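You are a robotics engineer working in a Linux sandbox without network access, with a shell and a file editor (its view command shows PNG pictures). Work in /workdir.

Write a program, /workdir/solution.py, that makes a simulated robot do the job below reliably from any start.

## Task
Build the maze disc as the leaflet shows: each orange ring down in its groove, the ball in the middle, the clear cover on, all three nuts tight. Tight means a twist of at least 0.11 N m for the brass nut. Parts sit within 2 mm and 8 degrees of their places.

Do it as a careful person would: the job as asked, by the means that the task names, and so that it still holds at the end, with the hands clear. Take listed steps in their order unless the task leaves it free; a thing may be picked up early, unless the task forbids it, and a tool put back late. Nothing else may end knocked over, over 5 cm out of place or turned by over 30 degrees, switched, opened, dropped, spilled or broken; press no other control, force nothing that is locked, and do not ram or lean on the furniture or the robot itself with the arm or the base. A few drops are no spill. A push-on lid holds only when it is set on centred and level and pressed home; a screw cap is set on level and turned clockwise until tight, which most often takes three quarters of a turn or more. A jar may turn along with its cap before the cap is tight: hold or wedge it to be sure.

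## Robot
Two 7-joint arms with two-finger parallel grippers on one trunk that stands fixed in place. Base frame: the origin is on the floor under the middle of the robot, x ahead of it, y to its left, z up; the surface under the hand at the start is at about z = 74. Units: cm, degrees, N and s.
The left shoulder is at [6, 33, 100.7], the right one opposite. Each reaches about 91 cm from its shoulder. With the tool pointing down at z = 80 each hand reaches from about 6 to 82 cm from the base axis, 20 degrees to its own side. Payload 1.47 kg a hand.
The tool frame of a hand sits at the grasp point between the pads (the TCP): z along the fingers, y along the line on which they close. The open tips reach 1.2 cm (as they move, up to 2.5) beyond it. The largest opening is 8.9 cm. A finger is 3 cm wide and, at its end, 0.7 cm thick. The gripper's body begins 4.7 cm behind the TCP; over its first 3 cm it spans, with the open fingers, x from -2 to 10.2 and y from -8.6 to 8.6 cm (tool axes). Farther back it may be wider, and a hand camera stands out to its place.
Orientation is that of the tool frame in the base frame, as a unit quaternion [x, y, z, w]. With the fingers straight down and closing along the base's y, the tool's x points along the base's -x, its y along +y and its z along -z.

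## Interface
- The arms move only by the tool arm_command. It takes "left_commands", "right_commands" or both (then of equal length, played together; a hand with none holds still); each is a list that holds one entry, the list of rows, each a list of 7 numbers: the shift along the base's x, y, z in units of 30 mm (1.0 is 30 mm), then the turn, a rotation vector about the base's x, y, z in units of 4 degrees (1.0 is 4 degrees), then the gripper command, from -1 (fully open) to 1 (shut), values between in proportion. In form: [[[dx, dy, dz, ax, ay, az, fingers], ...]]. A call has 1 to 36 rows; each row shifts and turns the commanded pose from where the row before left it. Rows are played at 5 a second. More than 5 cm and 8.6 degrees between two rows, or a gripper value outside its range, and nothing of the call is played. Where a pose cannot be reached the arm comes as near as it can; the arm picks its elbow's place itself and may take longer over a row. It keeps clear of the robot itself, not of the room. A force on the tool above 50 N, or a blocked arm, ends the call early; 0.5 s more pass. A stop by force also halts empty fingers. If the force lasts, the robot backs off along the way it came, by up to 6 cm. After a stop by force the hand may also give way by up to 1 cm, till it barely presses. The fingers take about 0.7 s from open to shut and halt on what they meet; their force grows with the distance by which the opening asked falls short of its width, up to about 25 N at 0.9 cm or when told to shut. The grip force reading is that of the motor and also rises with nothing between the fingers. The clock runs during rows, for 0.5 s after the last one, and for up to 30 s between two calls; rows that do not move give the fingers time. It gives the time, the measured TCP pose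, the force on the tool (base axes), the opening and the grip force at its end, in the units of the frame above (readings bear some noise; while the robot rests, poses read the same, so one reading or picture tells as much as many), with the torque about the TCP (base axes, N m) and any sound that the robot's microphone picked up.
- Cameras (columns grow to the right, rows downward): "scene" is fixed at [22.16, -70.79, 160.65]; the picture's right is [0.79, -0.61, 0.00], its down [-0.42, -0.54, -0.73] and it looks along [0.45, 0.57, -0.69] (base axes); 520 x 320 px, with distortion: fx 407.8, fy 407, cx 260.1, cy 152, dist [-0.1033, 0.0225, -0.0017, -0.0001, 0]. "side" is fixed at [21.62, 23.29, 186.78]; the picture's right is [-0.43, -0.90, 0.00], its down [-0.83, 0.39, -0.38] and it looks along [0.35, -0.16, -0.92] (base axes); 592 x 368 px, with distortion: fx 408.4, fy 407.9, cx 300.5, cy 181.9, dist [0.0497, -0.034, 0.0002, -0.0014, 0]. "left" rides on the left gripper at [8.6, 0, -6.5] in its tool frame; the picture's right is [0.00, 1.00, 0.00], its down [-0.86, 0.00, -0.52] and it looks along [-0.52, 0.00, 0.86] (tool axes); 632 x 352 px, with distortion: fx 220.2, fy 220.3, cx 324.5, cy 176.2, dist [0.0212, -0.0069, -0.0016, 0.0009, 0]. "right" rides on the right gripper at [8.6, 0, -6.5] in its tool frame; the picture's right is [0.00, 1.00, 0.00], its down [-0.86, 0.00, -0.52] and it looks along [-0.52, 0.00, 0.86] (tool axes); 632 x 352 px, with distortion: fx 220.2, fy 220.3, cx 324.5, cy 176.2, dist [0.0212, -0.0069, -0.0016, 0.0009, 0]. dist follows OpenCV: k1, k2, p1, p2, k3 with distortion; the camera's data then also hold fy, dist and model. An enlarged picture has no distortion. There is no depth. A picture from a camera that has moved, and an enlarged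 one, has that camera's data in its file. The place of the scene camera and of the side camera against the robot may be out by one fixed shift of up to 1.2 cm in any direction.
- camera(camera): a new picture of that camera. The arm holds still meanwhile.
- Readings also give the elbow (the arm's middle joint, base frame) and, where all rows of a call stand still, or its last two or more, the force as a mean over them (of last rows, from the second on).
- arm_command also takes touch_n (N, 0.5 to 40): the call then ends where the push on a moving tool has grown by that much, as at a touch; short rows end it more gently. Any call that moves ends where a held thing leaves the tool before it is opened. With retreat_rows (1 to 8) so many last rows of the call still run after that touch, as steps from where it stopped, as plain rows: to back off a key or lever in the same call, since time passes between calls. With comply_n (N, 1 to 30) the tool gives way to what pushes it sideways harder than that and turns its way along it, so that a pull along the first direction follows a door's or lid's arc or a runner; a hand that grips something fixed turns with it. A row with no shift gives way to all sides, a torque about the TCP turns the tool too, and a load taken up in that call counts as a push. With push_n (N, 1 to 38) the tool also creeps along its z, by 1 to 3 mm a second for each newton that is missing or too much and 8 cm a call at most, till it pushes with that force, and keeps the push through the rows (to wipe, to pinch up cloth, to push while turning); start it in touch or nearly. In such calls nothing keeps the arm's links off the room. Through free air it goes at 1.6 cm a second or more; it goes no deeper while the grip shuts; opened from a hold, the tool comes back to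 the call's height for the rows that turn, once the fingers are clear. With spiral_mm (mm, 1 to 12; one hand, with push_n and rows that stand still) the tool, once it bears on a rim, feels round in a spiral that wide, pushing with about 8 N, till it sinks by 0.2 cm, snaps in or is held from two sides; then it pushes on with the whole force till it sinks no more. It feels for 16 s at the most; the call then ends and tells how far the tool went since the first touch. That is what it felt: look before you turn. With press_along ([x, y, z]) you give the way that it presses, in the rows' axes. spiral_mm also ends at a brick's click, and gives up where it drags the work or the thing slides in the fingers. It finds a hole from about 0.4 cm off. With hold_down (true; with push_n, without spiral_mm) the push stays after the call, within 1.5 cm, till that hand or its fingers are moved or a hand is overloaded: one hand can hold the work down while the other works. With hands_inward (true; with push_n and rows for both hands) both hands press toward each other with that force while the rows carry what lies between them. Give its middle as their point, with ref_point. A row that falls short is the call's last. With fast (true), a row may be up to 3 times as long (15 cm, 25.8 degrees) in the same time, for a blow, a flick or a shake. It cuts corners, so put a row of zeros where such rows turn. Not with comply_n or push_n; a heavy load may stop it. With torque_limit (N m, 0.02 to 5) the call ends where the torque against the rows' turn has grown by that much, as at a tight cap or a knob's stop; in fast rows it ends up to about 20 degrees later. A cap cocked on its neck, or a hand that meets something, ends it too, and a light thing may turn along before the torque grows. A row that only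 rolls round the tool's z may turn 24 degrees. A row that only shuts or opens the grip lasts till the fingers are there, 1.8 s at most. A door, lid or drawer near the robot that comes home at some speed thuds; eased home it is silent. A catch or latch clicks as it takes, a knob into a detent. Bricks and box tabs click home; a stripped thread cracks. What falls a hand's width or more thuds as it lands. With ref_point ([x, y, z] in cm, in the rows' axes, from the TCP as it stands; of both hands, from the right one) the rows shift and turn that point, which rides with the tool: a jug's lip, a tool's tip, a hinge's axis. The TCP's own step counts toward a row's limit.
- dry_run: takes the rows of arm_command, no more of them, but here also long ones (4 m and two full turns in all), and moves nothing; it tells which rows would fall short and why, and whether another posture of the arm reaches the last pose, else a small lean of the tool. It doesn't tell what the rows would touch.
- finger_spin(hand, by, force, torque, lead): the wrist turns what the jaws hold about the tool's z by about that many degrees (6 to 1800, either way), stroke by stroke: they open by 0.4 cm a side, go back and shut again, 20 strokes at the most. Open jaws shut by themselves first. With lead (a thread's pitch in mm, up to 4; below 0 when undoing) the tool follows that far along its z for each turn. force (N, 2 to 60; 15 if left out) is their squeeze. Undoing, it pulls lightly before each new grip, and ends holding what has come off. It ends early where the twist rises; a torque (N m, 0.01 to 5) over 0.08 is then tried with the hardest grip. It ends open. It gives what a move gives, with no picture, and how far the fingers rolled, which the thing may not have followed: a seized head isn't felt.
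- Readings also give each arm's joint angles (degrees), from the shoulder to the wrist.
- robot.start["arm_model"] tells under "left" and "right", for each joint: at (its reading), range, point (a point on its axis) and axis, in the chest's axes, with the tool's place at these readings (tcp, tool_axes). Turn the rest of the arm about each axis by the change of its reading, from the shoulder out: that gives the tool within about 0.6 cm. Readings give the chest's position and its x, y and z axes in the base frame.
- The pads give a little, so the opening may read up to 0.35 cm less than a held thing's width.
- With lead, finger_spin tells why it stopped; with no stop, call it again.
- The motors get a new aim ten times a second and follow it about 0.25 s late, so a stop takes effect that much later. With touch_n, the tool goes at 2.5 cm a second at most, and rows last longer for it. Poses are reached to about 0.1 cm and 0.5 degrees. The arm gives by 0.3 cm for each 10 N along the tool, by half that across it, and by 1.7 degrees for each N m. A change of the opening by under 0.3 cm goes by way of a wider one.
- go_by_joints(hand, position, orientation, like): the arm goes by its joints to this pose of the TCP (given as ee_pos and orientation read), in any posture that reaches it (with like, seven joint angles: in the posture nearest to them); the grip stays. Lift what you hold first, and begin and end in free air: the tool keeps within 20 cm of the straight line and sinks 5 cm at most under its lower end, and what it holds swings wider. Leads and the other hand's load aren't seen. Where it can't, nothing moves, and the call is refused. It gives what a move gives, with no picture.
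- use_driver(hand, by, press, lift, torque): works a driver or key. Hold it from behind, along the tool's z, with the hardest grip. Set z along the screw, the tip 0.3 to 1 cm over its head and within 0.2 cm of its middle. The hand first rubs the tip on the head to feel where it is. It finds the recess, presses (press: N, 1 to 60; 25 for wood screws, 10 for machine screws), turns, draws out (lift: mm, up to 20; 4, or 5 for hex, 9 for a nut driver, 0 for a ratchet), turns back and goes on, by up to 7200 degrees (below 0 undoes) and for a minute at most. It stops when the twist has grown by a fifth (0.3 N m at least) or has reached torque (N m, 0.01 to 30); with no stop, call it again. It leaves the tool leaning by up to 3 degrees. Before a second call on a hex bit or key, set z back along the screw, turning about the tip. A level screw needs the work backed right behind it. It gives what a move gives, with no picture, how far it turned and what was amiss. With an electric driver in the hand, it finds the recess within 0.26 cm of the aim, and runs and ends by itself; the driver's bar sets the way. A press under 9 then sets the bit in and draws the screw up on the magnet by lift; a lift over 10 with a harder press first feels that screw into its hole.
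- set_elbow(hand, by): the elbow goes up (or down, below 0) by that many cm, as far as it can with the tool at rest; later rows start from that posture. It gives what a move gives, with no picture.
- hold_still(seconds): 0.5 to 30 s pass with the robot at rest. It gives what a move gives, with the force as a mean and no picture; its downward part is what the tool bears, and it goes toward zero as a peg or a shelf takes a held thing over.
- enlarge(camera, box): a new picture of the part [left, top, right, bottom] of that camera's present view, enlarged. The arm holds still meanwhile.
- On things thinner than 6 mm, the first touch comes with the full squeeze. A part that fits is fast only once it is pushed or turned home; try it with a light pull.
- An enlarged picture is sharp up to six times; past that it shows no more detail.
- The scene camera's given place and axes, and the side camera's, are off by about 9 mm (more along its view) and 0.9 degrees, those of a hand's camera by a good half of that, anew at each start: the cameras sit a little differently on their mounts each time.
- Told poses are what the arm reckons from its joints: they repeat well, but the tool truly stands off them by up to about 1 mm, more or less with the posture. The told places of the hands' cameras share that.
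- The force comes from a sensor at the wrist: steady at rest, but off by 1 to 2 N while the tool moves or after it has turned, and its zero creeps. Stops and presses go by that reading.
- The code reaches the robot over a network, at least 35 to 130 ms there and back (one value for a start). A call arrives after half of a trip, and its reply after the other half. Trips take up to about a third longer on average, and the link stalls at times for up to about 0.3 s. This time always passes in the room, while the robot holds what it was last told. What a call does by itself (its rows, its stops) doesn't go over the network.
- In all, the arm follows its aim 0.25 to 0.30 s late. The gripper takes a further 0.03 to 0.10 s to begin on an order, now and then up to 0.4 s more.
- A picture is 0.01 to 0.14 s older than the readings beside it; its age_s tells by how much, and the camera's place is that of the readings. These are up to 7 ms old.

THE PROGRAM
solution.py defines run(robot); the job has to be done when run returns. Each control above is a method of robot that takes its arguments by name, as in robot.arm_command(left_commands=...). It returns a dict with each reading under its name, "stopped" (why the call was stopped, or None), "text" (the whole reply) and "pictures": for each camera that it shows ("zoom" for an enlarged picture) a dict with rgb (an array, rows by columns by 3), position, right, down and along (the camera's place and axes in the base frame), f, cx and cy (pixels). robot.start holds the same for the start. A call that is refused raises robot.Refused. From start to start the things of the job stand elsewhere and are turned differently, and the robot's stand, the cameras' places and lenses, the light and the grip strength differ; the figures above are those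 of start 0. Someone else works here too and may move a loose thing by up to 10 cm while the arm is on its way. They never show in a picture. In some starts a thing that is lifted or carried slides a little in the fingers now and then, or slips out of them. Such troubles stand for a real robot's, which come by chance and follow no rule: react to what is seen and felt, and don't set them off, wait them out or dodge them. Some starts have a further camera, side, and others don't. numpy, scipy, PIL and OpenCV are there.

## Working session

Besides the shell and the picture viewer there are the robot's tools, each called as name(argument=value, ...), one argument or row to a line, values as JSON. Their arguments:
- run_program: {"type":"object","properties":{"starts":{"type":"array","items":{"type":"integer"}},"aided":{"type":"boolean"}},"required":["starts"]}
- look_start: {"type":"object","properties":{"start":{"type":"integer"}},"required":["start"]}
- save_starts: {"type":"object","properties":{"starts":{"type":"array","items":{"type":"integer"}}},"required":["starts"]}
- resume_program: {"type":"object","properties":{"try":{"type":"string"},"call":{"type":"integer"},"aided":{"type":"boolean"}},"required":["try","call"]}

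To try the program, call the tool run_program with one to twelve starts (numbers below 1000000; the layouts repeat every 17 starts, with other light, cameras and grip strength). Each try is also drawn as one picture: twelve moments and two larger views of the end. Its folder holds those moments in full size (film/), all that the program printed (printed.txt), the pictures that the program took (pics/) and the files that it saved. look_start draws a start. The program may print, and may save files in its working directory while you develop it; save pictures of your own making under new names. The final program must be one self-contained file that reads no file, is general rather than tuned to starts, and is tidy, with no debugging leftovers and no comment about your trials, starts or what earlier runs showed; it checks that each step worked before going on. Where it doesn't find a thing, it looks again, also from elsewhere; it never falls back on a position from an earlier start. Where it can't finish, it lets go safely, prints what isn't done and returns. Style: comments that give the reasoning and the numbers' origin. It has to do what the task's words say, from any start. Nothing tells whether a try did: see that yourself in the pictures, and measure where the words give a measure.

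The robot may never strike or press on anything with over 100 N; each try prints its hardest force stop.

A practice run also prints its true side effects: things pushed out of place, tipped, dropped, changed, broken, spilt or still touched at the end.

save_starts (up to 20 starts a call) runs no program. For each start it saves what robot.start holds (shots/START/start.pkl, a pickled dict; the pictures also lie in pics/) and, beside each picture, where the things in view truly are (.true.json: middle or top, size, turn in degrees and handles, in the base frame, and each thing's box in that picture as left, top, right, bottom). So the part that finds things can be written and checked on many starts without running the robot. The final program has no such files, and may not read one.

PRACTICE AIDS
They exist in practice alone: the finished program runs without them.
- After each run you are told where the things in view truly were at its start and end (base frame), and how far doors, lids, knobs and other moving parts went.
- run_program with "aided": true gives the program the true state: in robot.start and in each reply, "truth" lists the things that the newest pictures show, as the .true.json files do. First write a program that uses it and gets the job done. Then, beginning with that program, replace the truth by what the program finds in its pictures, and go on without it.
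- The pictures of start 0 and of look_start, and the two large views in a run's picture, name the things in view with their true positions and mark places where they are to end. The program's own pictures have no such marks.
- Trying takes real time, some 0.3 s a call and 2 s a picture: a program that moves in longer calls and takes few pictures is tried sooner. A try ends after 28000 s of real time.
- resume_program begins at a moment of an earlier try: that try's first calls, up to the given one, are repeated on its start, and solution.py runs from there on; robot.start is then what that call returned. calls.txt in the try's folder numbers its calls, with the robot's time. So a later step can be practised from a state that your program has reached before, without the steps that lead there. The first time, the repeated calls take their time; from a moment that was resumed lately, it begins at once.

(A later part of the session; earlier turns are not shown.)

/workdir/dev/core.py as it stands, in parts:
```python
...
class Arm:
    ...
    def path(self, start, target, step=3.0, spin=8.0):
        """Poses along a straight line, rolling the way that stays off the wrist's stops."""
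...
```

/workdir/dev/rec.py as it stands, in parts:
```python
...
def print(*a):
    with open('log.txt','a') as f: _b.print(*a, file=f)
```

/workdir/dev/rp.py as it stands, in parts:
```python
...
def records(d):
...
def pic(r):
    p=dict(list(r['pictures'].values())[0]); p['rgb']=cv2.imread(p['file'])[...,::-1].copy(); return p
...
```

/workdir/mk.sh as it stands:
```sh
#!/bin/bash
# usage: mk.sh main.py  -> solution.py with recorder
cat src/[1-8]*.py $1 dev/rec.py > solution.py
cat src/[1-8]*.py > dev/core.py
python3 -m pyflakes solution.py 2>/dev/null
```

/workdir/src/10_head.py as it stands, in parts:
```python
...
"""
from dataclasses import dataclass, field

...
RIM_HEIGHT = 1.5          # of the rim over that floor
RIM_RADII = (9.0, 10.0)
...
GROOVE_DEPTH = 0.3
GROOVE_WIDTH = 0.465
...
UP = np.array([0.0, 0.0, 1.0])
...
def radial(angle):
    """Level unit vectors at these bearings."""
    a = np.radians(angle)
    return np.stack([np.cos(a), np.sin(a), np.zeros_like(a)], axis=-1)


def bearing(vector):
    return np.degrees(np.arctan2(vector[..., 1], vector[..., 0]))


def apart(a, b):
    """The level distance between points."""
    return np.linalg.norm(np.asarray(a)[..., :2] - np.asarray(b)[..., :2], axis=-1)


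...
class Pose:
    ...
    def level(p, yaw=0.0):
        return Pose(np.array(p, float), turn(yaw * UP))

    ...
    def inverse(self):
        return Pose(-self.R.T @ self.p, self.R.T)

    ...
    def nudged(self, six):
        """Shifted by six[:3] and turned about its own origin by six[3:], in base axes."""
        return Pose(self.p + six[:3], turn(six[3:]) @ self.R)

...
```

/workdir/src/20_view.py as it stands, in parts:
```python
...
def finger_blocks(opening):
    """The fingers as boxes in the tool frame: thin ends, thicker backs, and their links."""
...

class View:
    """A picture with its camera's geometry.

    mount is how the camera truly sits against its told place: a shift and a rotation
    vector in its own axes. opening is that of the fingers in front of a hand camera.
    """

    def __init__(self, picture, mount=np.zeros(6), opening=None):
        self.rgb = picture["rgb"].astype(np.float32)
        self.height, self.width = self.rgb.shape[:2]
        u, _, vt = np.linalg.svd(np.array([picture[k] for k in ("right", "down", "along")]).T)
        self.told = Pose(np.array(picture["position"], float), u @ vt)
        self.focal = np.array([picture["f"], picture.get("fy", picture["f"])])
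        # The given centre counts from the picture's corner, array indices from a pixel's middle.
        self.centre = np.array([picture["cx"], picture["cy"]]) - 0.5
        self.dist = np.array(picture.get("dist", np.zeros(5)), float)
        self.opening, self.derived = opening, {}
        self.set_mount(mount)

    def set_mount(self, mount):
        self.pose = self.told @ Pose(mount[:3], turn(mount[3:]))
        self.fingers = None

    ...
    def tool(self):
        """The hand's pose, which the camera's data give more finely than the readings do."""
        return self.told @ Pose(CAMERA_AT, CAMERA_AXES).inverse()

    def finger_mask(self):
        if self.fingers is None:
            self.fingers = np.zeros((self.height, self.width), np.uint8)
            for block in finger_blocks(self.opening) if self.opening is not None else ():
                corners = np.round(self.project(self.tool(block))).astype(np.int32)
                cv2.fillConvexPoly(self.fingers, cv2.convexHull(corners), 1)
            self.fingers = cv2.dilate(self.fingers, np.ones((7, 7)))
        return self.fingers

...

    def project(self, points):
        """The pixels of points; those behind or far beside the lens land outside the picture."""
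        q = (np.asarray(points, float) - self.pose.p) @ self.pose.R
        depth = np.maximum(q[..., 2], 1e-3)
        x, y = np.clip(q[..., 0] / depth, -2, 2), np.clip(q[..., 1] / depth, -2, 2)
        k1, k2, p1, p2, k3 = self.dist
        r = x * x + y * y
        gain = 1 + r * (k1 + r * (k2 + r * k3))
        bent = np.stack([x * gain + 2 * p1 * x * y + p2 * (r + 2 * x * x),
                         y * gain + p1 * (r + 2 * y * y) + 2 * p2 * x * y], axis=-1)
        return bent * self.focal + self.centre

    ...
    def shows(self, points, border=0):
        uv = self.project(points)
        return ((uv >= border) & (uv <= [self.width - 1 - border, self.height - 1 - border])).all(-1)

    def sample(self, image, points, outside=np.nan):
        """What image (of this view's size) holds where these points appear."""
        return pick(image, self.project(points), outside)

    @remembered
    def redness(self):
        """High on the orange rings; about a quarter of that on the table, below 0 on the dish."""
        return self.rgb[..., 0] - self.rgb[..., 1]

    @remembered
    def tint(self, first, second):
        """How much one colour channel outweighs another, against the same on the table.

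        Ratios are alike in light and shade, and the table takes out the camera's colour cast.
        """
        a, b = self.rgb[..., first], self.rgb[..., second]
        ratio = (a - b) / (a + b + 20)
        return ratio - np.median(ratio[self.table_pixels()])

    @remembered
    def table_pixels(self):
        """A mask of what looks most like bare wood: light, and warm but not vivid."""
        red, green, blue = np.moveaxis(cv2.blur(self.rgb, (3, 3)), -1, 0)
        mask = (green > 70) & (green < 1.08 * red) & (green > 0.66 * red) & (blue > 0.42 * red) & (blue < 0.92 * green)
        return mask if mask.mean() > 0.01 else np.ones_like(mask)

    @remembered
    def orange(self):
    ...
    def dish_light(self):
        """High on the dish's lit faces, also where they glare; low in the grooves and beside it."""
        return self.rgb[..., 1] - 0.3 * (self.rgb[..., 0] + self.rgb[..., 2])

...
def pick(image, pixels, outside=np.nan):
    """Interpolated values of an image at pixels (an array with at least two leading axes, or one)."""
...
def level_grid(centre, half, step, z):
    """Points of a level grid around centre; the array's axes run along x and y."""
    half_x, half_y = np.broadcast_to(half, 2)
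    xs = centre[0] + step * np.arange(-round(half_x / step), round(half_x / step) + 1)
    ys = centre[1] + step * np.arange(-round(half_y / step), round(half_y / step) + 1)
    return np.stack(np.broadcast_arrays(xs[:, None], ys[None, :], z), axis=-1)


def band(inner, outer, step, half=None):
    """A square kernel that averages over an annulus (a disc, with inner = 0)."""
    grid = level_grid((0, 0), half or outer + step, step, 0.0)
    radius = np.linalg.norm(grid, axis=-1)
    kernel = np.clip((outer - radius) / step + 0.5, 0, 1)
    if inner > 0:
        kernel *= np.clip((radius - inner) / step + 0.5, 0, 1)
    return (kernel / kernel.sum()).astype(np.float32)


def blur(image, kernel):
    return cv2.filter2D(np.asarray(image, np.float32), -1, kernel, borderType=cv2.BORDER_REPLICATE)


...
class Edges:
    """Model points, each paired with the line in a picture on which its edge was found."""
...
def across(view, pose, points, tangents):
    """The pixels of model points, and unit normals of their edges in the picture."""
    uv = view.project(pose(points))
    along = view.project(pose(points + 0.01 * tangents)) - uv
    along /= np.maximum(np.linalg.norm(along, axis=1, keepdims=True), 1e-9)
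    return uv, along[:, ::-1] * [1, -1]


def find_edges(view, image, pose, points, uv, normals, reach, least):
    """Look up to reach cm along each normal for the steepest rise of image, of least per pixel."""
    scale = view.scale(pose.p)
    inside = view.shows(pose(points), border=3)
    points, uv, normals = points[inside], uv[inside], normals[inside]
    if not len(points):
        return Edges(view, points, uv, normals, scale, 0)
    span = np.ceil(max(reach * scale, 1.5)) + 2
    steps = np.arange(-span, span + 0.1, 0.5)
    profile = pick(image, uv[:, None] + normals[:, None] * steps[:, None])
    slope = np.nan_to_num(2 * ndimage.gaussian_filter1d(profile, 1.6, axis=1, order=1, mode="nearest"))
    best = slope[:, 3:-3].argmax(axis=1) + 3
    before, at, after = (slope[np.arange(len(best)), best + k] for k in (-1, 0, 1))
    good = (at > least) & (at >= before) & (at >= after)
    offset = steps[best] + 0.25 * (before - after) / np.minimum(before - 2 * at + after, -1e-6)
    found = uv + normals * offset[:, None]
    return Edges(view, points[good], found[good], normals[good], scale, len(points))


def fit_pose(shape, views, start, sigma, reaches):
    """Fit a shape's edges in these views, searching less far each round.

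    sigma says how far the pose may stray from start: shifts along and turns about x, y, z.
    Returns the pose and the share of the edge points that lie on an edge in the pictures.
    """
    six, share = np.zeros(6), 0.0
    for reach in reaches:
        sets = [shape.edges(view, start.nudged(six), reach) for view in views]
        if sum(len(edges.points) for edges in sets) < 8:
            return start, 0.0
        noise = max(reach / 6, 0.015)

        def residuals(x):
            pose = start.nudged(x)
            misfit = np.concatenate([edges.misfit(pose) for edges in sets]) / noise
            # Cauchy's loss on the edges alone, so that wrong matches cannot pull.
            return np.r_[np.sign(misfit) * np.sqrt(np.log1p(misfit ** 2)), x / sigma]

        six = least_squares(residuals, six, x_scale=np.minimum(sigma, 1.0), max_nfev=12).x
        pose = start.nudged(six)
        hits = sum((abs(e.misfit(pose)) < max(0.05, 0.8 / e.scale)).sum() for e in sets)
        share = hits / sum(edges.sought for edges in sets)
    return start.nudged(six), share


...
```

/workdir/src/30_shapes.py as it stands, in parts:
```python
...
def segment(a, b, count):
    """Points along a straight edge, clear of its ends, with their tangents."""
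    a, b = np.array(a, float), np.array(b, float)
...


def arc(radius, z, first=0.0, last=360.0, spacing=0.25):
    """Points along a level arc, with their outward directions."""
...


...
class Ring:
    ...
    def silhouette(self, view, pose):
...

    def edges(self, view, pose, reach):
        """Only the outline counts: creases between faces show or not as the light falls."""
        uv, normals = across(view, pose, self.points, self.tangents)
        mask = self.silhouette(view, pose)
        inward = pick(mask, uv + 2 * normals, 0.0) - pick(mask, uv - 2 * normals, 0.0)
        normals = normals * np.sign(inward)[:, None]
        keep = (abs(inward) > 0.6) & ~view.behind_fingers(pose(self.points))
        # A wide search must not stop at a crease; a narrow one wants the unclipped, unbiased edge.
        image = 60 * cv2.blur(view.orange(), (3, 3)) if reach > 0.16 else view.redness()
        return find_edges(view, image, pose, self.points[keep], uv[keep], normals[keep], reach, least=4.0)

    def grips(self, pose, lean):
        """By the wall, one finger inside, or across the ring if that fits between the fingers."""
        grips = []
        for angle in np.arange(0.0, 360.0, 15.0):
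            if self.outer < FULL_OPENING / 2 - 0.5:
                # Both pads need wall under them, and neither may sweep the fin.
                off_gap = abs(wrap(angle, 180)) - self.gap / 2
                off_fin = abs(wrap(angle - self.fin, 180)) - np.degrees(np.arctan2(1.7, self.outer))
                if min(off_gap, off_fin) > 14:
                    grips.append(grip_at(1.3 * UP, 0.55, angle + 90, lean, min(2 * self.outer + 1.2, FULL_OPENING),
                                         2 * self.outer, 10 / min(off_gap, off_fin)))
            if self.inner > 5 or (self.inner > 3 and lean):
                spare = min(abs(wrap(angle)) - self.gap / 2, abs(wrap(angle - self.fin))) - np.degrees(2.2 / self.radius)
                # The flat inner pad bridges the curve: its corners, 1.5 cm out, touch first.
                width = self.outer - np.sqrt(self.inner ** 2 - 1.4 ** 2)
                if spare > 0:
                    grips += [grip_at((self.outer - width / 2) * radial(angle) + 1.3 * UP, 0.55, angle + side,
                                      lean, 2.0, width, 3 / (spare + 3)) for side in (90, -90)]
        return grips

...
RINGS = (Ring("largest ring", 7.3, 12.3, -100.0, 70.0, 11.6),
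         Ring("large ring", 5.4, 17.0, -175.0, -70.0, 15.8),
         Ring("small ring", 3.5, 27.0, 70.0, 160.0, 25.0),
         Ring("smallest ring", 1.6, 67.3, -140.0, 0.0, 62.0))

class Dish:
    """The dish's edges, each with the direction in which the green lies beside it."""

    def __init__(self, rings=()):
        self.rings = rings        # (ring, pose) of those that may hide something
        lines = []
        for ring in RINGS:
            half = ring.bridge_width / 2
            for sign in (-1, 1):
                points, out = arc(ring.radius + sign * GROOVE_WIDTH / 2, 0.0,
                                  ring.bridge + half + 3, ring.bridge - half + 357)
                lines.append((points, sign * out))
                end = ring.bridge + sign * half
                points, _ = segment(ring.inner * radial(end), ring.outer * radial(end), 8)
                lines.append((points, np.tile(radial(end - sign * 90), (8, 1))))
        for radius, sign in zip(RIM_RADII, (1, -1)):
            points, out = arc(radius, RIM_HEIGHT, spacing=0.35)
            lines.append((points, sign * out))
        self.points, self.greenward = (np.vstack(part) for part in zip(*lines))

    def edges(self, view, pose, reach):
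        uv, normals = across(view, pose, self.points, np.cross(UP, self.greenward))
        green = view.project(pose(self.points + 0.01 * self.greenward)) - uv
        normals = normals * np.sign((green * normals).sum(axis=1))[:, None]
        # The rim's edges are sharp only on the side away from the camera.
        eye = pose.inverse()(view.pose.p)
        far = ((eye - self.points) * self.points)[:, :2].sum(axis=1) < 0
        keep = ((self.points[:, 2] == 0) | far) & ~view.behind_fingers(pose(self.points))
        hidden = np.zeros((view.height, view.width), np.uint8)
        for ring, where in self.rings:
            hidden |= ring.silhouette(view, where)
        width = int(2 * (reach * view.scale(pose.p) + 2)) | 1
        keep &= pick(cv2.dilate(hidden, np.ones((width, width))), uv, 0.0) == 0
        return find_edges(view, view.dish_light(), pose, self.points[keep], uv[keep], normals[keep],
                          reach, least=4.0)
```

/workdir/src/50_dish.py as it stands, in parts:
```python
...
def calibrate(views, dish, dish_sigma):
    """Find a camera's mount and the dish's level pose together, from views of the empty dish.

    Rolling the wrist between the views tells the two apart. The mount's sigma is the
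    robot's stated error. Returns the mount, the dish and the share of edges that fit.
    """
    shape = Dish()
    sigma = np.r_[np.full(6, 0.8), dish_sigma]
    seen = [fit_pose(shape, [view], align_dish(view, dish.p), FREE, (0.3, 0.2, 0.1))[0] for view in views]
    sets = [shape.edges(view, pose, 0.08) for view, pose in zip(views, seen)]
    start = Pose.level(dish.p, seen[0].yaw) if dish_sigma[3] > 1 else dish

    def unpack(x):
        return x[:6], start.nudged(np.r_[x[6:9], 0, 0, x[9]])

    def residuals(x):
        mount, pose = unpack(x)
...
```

View /tmp/a.png

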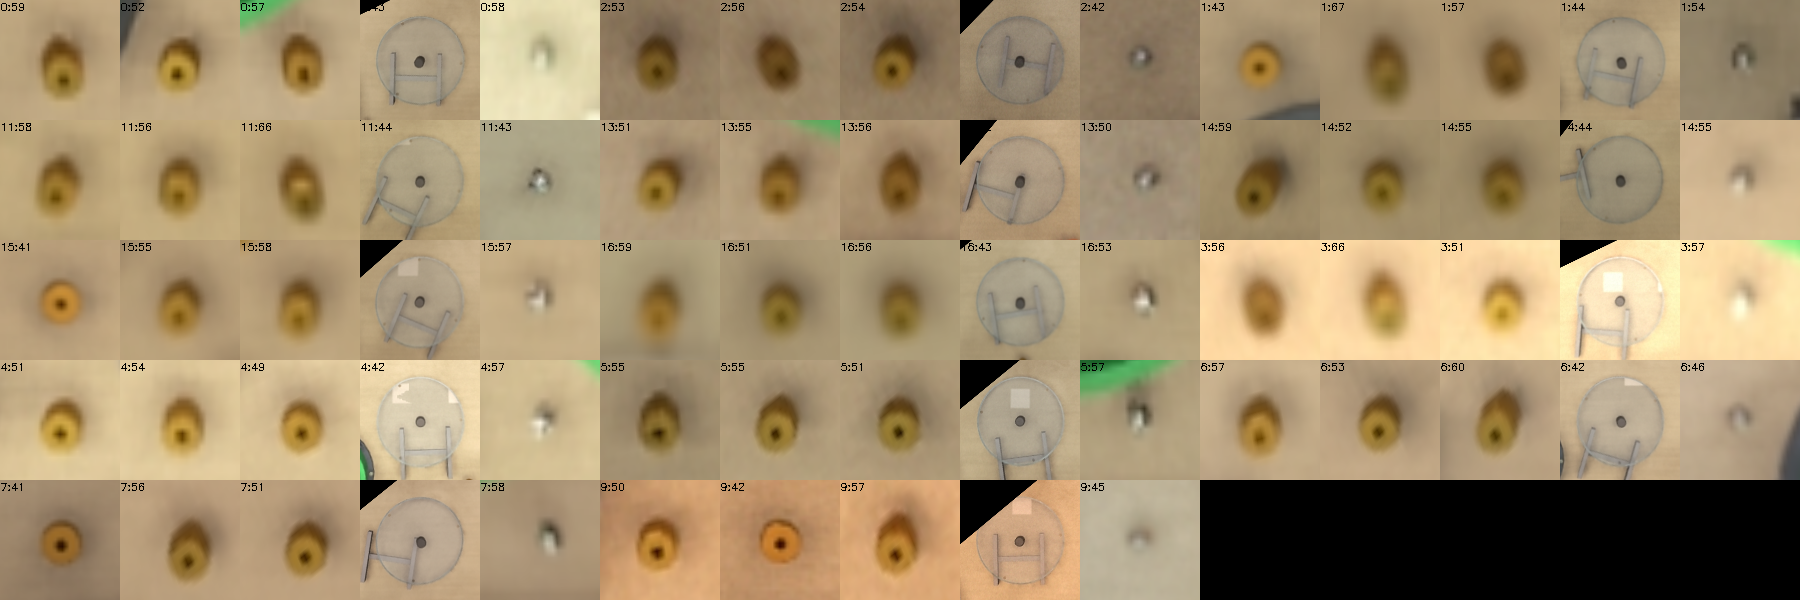

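```bash
cd /workdir; python3 - <<'E'
import re
s=open('src/20_view.py').read()
s=s.replace('''        self.opening, self.derived = opening, {}
        self.set_mount(mount)
''','''        self.opening, self.derived = opening, {}
        self.set_mount(mount)
''')
a=s.index("    def finger_mask(self):"); b=s.index("    def project(self, points):")
s=s[:a]+'''    def hidden_mask(self):
        if self.hidden is None:
            self.hidden = np.zeros((self.height, self.width), np.uint8)
            for block in finger_blocks(self.opening) if self.opening is not None else ():
                corners = np.round(self.project(self.tool(block))).astype(np.int32)
                cv2.fillConvexPoly(self.hidden, cv2.convexHull(corners), 1)
            self.hidden = cv2.dilate(self.hidden, np.ones((7, 7)))
        return self.hidden

    def hides(self, points):
        return self.sample(self.hidden_mask(), points, 0.0) > 0

    def without(self, rings):
        """This view, with these (ring, pose) pairs and 1.5 mm around them hidden like the fingers."""
        view = copy.copy(self)
        view.hidden = self.hidden_mask()
        for ring, pose in rings:
            width = int(0.3 * self.scale(pose.p) + 3) | 1
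            view.hidden = view.hidden | cv2.dilate(ring.silhouette(self, pose), np.ones((width, width)))
        return view

'''+s[b:]
s=s.replace("self.fingers = None","self.hidden = None")
a=s.index("    @remembered\n    def tint"); b=s.index("    @remembered\n    def orange")
s=s[:a]+'''    @remembered
    def tint(self, first, second):
        """How much one colour channel outweighs another, against the same on the table.

        Ratios are alike in light and shade, and the table takes out the camera's colour cast.
        Where a picture has too little of it, wood's usual colour stands in.
        """
        def ratio(colours):
            a, b = colours[..., first], colours[..., second]
            return (a - b) / (a + b + 20)

        red, green, blue = np.moveaxis(cv2.blur(self.rgb, (3, 3)), -1, 0)
        wood = (green > 70) & (green < 1.08 * red) & (green > 0.7 * red) & (blue > 0.42 * red) & (blue < 0.95 * green)
        return ratio(self.rgb) - np.median(ratio(self.rgb[wood] if wood.mean() > 0.15 else WOOD))

'''+s[b:]
a=s.index("def find_edges"); b=s.index("def fit_pose")
s=s[:a]+'''def find_edges(view, image, pose, points, uv, normals, reach, least):
    """Look up to reach cm along each normal for the steepest rise of image, of least per pixel.

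    In a colour image any change counts as a rise.
    """
    scale = view.scale(pose.p)
    inside = view.shows(pose(points), border=3) & ~view.hides(pose(points))
    points, uv, normals = points[inside], uv[inside], normals[inside]
    if not len(points):
        return Edges(view, points, uv, normals, scale, 0)
    span = np.ceil(max(reach * scale, 1.5)) + 2
    steps = np.arange(-span, span + 0.1, 0.5)
    profile = pick(image, uv[:, None] + normals[:, None] * steps[:, None])
    slope = np.nan_to_num(2 * ndimage.gaussian_filter1d(profile, 1.6, axis=1, order=1, mode="nearest"))
    if slope.ndim == 3:
        slope = np.linalg.norm(slope, axis=2)
    best = slope[:, 3:-3].argmax(axis=1) + 3
    before, at, after = (slope[np.arange(len(best)), best + k] for k in (-1, 0, 1))
    good = (at > least) & (at >= before) & (at >= after)
    offset = steps[best] + 0.25 * (before - after) / np.minimum(before - 2 * at + after, -1e-6)
    found = uv + normals * offset[:, None]
    return Edges(view, points[good], found[good], normals[good], scale, len(points))


def circle_score(view, grid, step, radius):
    """For each point of a flat grid, the share of a circle around it that lies on an edge.

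    Only an edge's direction counts, and hardly its contrast, so that the faint outline of a
    mirroring ball weighs as much as the bright spots on it. Grain and clutter cancel out.
    """
    middle = grid[len(grid) // 2, grid.shape[1] // 2]
    pixels_a_step = step * view.scale(middle)
    patch = view.sample(cv2.GaussianBlur(view.rgb, (0, 0), max(pixels_a_step / 2, 0.3)), grid)
    width = max(0.8 / pixels_a_step, 0.8)
    dx, dy = (np.nan_to_num(ndimage.gaussian_filter(patch, (width, width, 0), order=order))
              for order in ((1, 0, 0), (0, 1, 0)))
    power = (dx ** 2 + dy ** 2).sum(axis=2)
    weight = ~view.hides(grid) / (power + 4 * np.percentile(power, 30) + 0.3)
    circle = band(radius - step, radius + step, step)
    twice = 2 * np.radians(bearing(level_grid((0, 0), radius + 2 * step, step, 0.0)))
    return (blur(weight * (dx ** 2 - dy ** 2).sum(axis=2), circle * np.cos(twice))
            + blur(weight * (2 * dx * dy).sum(axis=2), circle * np.sin(twice)))


def best_of(score, grid, allowed=True):
    """The grid's point with the highest score, and that score."""
    index = np.unravel_index(np.where(allowed, score, -np.inf).argmax(), score.shape)
    return grid[index], score[index]


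'''+s[b:]
s=s.replace('def fit_pose(shape, views, start, sigma, reaches):\n    """Fit a shape\'s edges in these views, searching less far each round.','def fit_pose(edges_of, views, start, sigma, reaches):\n    """Fit a shape\'s edges in these views, searching less far each round.')
s=s.replace("sets = [shape.edges(view, start.nudged(six), reach) for view in views]","sets = [edges_of(view, start.nudged(six), reach) for view in views]")
s=s.replace("class View:",'WOOD = np.array([185.0, 165.0, 132.0])      # red, green and blue of the table, cast aside\n\n\nclass View:')
s=s.replace("-1, kernel, borderType","-1, kernel.astype(np.float32), borderType").replace("return (kernel / kernel.sum()).astype(np.float32)","return kernel / kernel.sum()")
open('src/20_view.py','w').write(s)
s=open('src/10_head.py').read()
s=s.replace("from dataclasses import dataclass, field","import copy\nfrom dataclasses import dataclass")
open('src/10_head.py','w').write(s)
s=open('src/30_shapes.py').read()
s=s.replace("view.behind_fingers","view.hides")
s=s.replace('''    def edges(self, view, pose, reach):
        """Only the outline counts: creases between faces show or not as the light falls."""
''','''    def edges(self, view, pose, reach, lowest=-1.0):
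        """Only the outline counts: creases between faces show or not as the light falls."""
''').replace("keep = (abs(inward) > 0.6) & ~view.hides(pose(self.points))","keep = (abs(inward) > 0.6) & (self.points[:, 2] > lowest)")
s=s.replace('''    def grips(self, pose, lean):
        """By the wall''','''    def upper_edges(self, view, pose, reach):
        """For a ring that may stand in its groove, which hides its foot."""
        return self.edges(view, pose, reach, lowest=2 * GROOVE_DEPTH)

    def grips(self, pose, lean):
        """By the wall''')
a=s.index("class Dish:")
s=s[:a]+'''class Dish:
    """The dish's edges, each with the direction in which the green lies beside it."""

    def __init__(self):
        lines = []
        for ring in RINGS:
            half = ring.bridge_width / 2
            for sign in (-1, 1):
                # Inside the smallest ring the floor is sunk for the ball.
                if sign > 0 or ring is not RINGS[-1]:
                    points, out = arc(ring.radius + sign * GROOVE_WIDTH / 2, 0.0,
                                      ring.bridge + half + 3, ring.bridge - half + 357)
                    lines.append((points, sign * out))
                end = ring.bridge + sign * half
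                points, _ = segment(ring.inner * radial(end), ring.outer * radial(end), 8)
                lines.append((points, np.tile(radial(end - sign * 90), (8, 1))))
        for radius, sign in zip(RIM_RADII, (1, -1)):
            points, out = arc(radius, RIM_HEIGHT, spacing=0.35)
            lines.append((points, sign * out))
        self.points, self.greenward = (np.vstack(part) for part in zip(*lines))

    def edges(self, view, pose, reach):
        uv, normals = across(view, pose, self.points, np.cross(UP, self.greenward))
        green = view.project(pose(self.points + 0.01 * self.greenward)) - uv
        normals = normals * np.sign((green * normals).sum(axis=1))[:, None]
        # The rim's edges are sharp only on the side away from the camera.
        eye = pose.inverse()(view.pose.p)
        far = ((eye - self.points) * self.points)[:, :2].sum(axis=1) < 0
        keep = (self.points[:, 2] == 0) | far
        return find_edges(view, view.dish_light(), pose, self.points[keep], uv[keep], normals[keep],
                          reach, least=4.0)


DISH = Dish()


'''
open('src/30_shapes.py','w').write(s)
s=open('src/50_dish.py').read()
s=s.replace("    shape = Dish()\n","").replace("fit_pose(shape, [view]","fit_pose(DISH.edges, [view]").replace("shape.edges(view","DISH.edges(view")
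open('src/50_dish.py','w').write(s)
E
./mk.sh dev/e6.py; cat > /tmp/q.py <<'E'
import sys; sys.path.insert(0,'/workdir/dev')
from rp import *; from core import *
R=records('008_start0'); M=np.array([0.08,0.63,-0.07,0.05,0.02,0.3]); dish=Pose.level([60.39,1.98,75.5],-.12)
P=[(i,k,r) for i,(n,k,r) in enumerate(R) if r.get('pictures') and n!='start' and k['camera']=='left']
print([(i,list(r['pictures'])[0]) for i,k,r in P])
V={i:View(pic(r),M) for i,k,r in P}
def scan(tag,i,c,radii,half=.6,step=.015,zs=(0,)):
    v=V[i]
    for dz in zs:
        out=[]
        for r in radii:
            g=level_grid(c,half+r+.1,step,c[2]+dz); p,s=best_of(circle_score(v,g,step,r),g,apart(g,c)<half); out.append((s,r,p))
        print(tag,dz,' '.join(f'{r:.2f}:{s:.2f}' for s,r,p in out),max(out,key=lambda t:t[0])[2])
scan('nut face',98,np.array([66,14.9,75.5]),np.arange(.86,1.03,.015)); scan('bore',98,np.array([66,14.9,75.5]),np.arange(.24,.32,.01))
for k,i in((2,66),(1,67),(2,67),(1,66),(1,68),(2,68)):
    c=dish(9.5*radial(np.array(120.*k))+2.8*UP)
    if i in V and V[i].shows(c[None])[0]: scan(f'stud{k}',i,c,np.arange(.12,.27,.015),.3,.01)
for i in(104,106): scan('stud',i,dish(9.5*radial(np.array(120.))+2.8*UP),np.arange(.12,.27,.015),.3,.01)
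cp=Pose.level([50.35,28.2,75.2],86)
for k,i in enumerate((51,52,53)): scan(f'hole{k}',i,cp(9.5*radial(np.array(120.*k))),np.arange(.29,.4,.015),zs=(0,.4))
scan('knob',50,cp.p,np.arange(.9,1.2,.03),zs=(1.9,),step=.04); scan('rim',50,cp.p,np.arange(9.7,10.3,.05),zs=(.4,),step=.05)
E
python3 /tmp/q.py
```

```text
[(3, 'zoom'), (5, 'zoom'), (7, 'zoom'), (9, 'zoom'), (11, 'zoom'), (13, 'zoom'), (15, 'zoom'), (22, 'zoom'), (50, 'left'), (51, 'zoom'), (52, 'zoom'), (53, 'zoom'), (58, 'left'), (59, 'zoom'), (60, 'zoom'), (61, 'zoom'), (63, 'left'), (65, 'left'), (67, 'zoom'), (68, 'zoom'), (69, 'zoom'), (74, 'left'), (77, 'zoom'), (83, 'zoom'), (85, 'zoom'), (88, 'zoom'), (95, 'zoom'), (98, 'zoom'), (104, 'zoom'), (106, 'zoom'), (108, 'zoom'), (115, 'zoom'), (118, 'zoom'), (124, 'zoom'), (126, 'zoom'), (128, 'zoom'), (135, 'zoom')]
nut face 0 0.86:0.41 0.88:0.47 0.89:0.66 0.91:0.92 0.92:0.98 0.94:0.92 0.95:0.85 0.97:0.76 0.98:0.75 1.00:0.69 1.01:0.61 1.03:0.49 [65.92 14.87 75.5 ]
bore 0 0.24:0.59 0.25:0.78 0.26:0.92 0.27:0.98 0.28:0.99 0.29:1.00 0.30:0.99 0.31:0.98 0.32:0.93 [65.92 14.86 75.5 ]
stud1 0 0.12:0.46 0.14:0.65 0.15:0.72 0.17:0.53 0.18:0.46 0.20:0.49 0.21:0.42 0.23:0.39 0.24:0.44 0.26:0.53 0.27:0.47 [55.68 10.38 78.3 ]
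stud2 0 0.12:0.48 0.14:0.71 0.15:0.98 0.17:0.79 0.18:0.41 0.20:0.30 0.21:0.34 0.23:0.45 0.24:0.52 0.26:0.71 0.27:0.43 [55.63 -6.21 78.3 ]
stud 0 0.12:0.86 0.14:0.96 0.15:0.97 0.17:0.96 0.18:0.88 0.20:0.73 0.21:0.64 0.23:0.56 0.24:0.50 0.26:0.45 0.27:0.45 [55.73 10.23 78.3 ]
stud 0 0.12:0.44 0.14:0.49 0.15:0.54 0.17:0.38 0.18:0.34 0.20:0.34 0.21:0.32 0.23:0.31 0.24:0.35 0.26:0.38 0.27:0.37 [55.73 10.24 78.3 ]
hole0 0 0.29:0.43 0.30:0.61 0.32:0.72 0.34:0.70 0.35:0.64 0.37:0.49 0.38:0.38 0.40:0.34 [51.06 37.68 75.2 ]
hole0 0.4 0.29:0.51 0.30:0.70 0.32:0.73 0.34:0.71 0.35:0.59 0.37:0.44 0.38:0.35 0.40:0.35 [51.03 37.29 75.6 ]
hole1 0 0.29:0.60 0.30:0.81 0.32:0.91 0.34:0.89 0.35:0.77 0.37:0.48 0.38:0.47 0.40:0.45 [41.62 24.17 75.2 ]
hole1 0.4 0.29:0.69 0.30:0.88 0.32:0.92 0.34:0.86 0.35:0.64 0.37:0.48 0.38:0.47 0.40:0.42 [41.8  24.08 75.6 ]
hole2 0 0.29:0.50 0.30:0.54 0.32:0.85 0.34:0.93 0.35:0.73 0.37:0.47 0.38:0.50 0.40:0.53 [58.32 22.89 75.2 ]
hole2 0.4 0.29:0.49 0.30:0.72 0.32:0.92 0.34:0.87 0.35:0.55 0.37:0.48 0.38:0.52 0.40:0.50 [58.14 22.83 75.6 ]Traceback (most recent call last):
  File "/tmp/q.py", line 21, in <module>
    scan('knob',50,cp.p,np.arange(.9,1.2,.03),zs=(1.9,),step=.04); scan('rim',50,cp.p,np.arange(9.7,10.3,.05),zs=(.4,),step=.05)
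    ~~~~^^^^^^^^^^^^^^^^^^^^^^^^^^^^^^^^^^^^^^^^^^^^^^^^^^^^^^^^^
  File "/tmp/q.py", line 12, in scan
    g=level_grid(c,half+r+.1,step,c[2]+dz); p,s=best_of(circle_score(v,g,step,r),g,apart(g,c)<half); out.append((s,r,p))
                                                        ~~~~~~~~~~~~^^^^^^^^^^^^
  File "/workdir/dev/core.py", line 395, in circle_score
    return (blur(weight * (dx ** 2 - dy ** 2).sum(axis=2), circle * np.cos(twice))
                                                           ~~~~~~~^~~~~~~~~~~~~~~
ValueError: operands could not be broadcast together with shapes (51,51) (49,49) 
```

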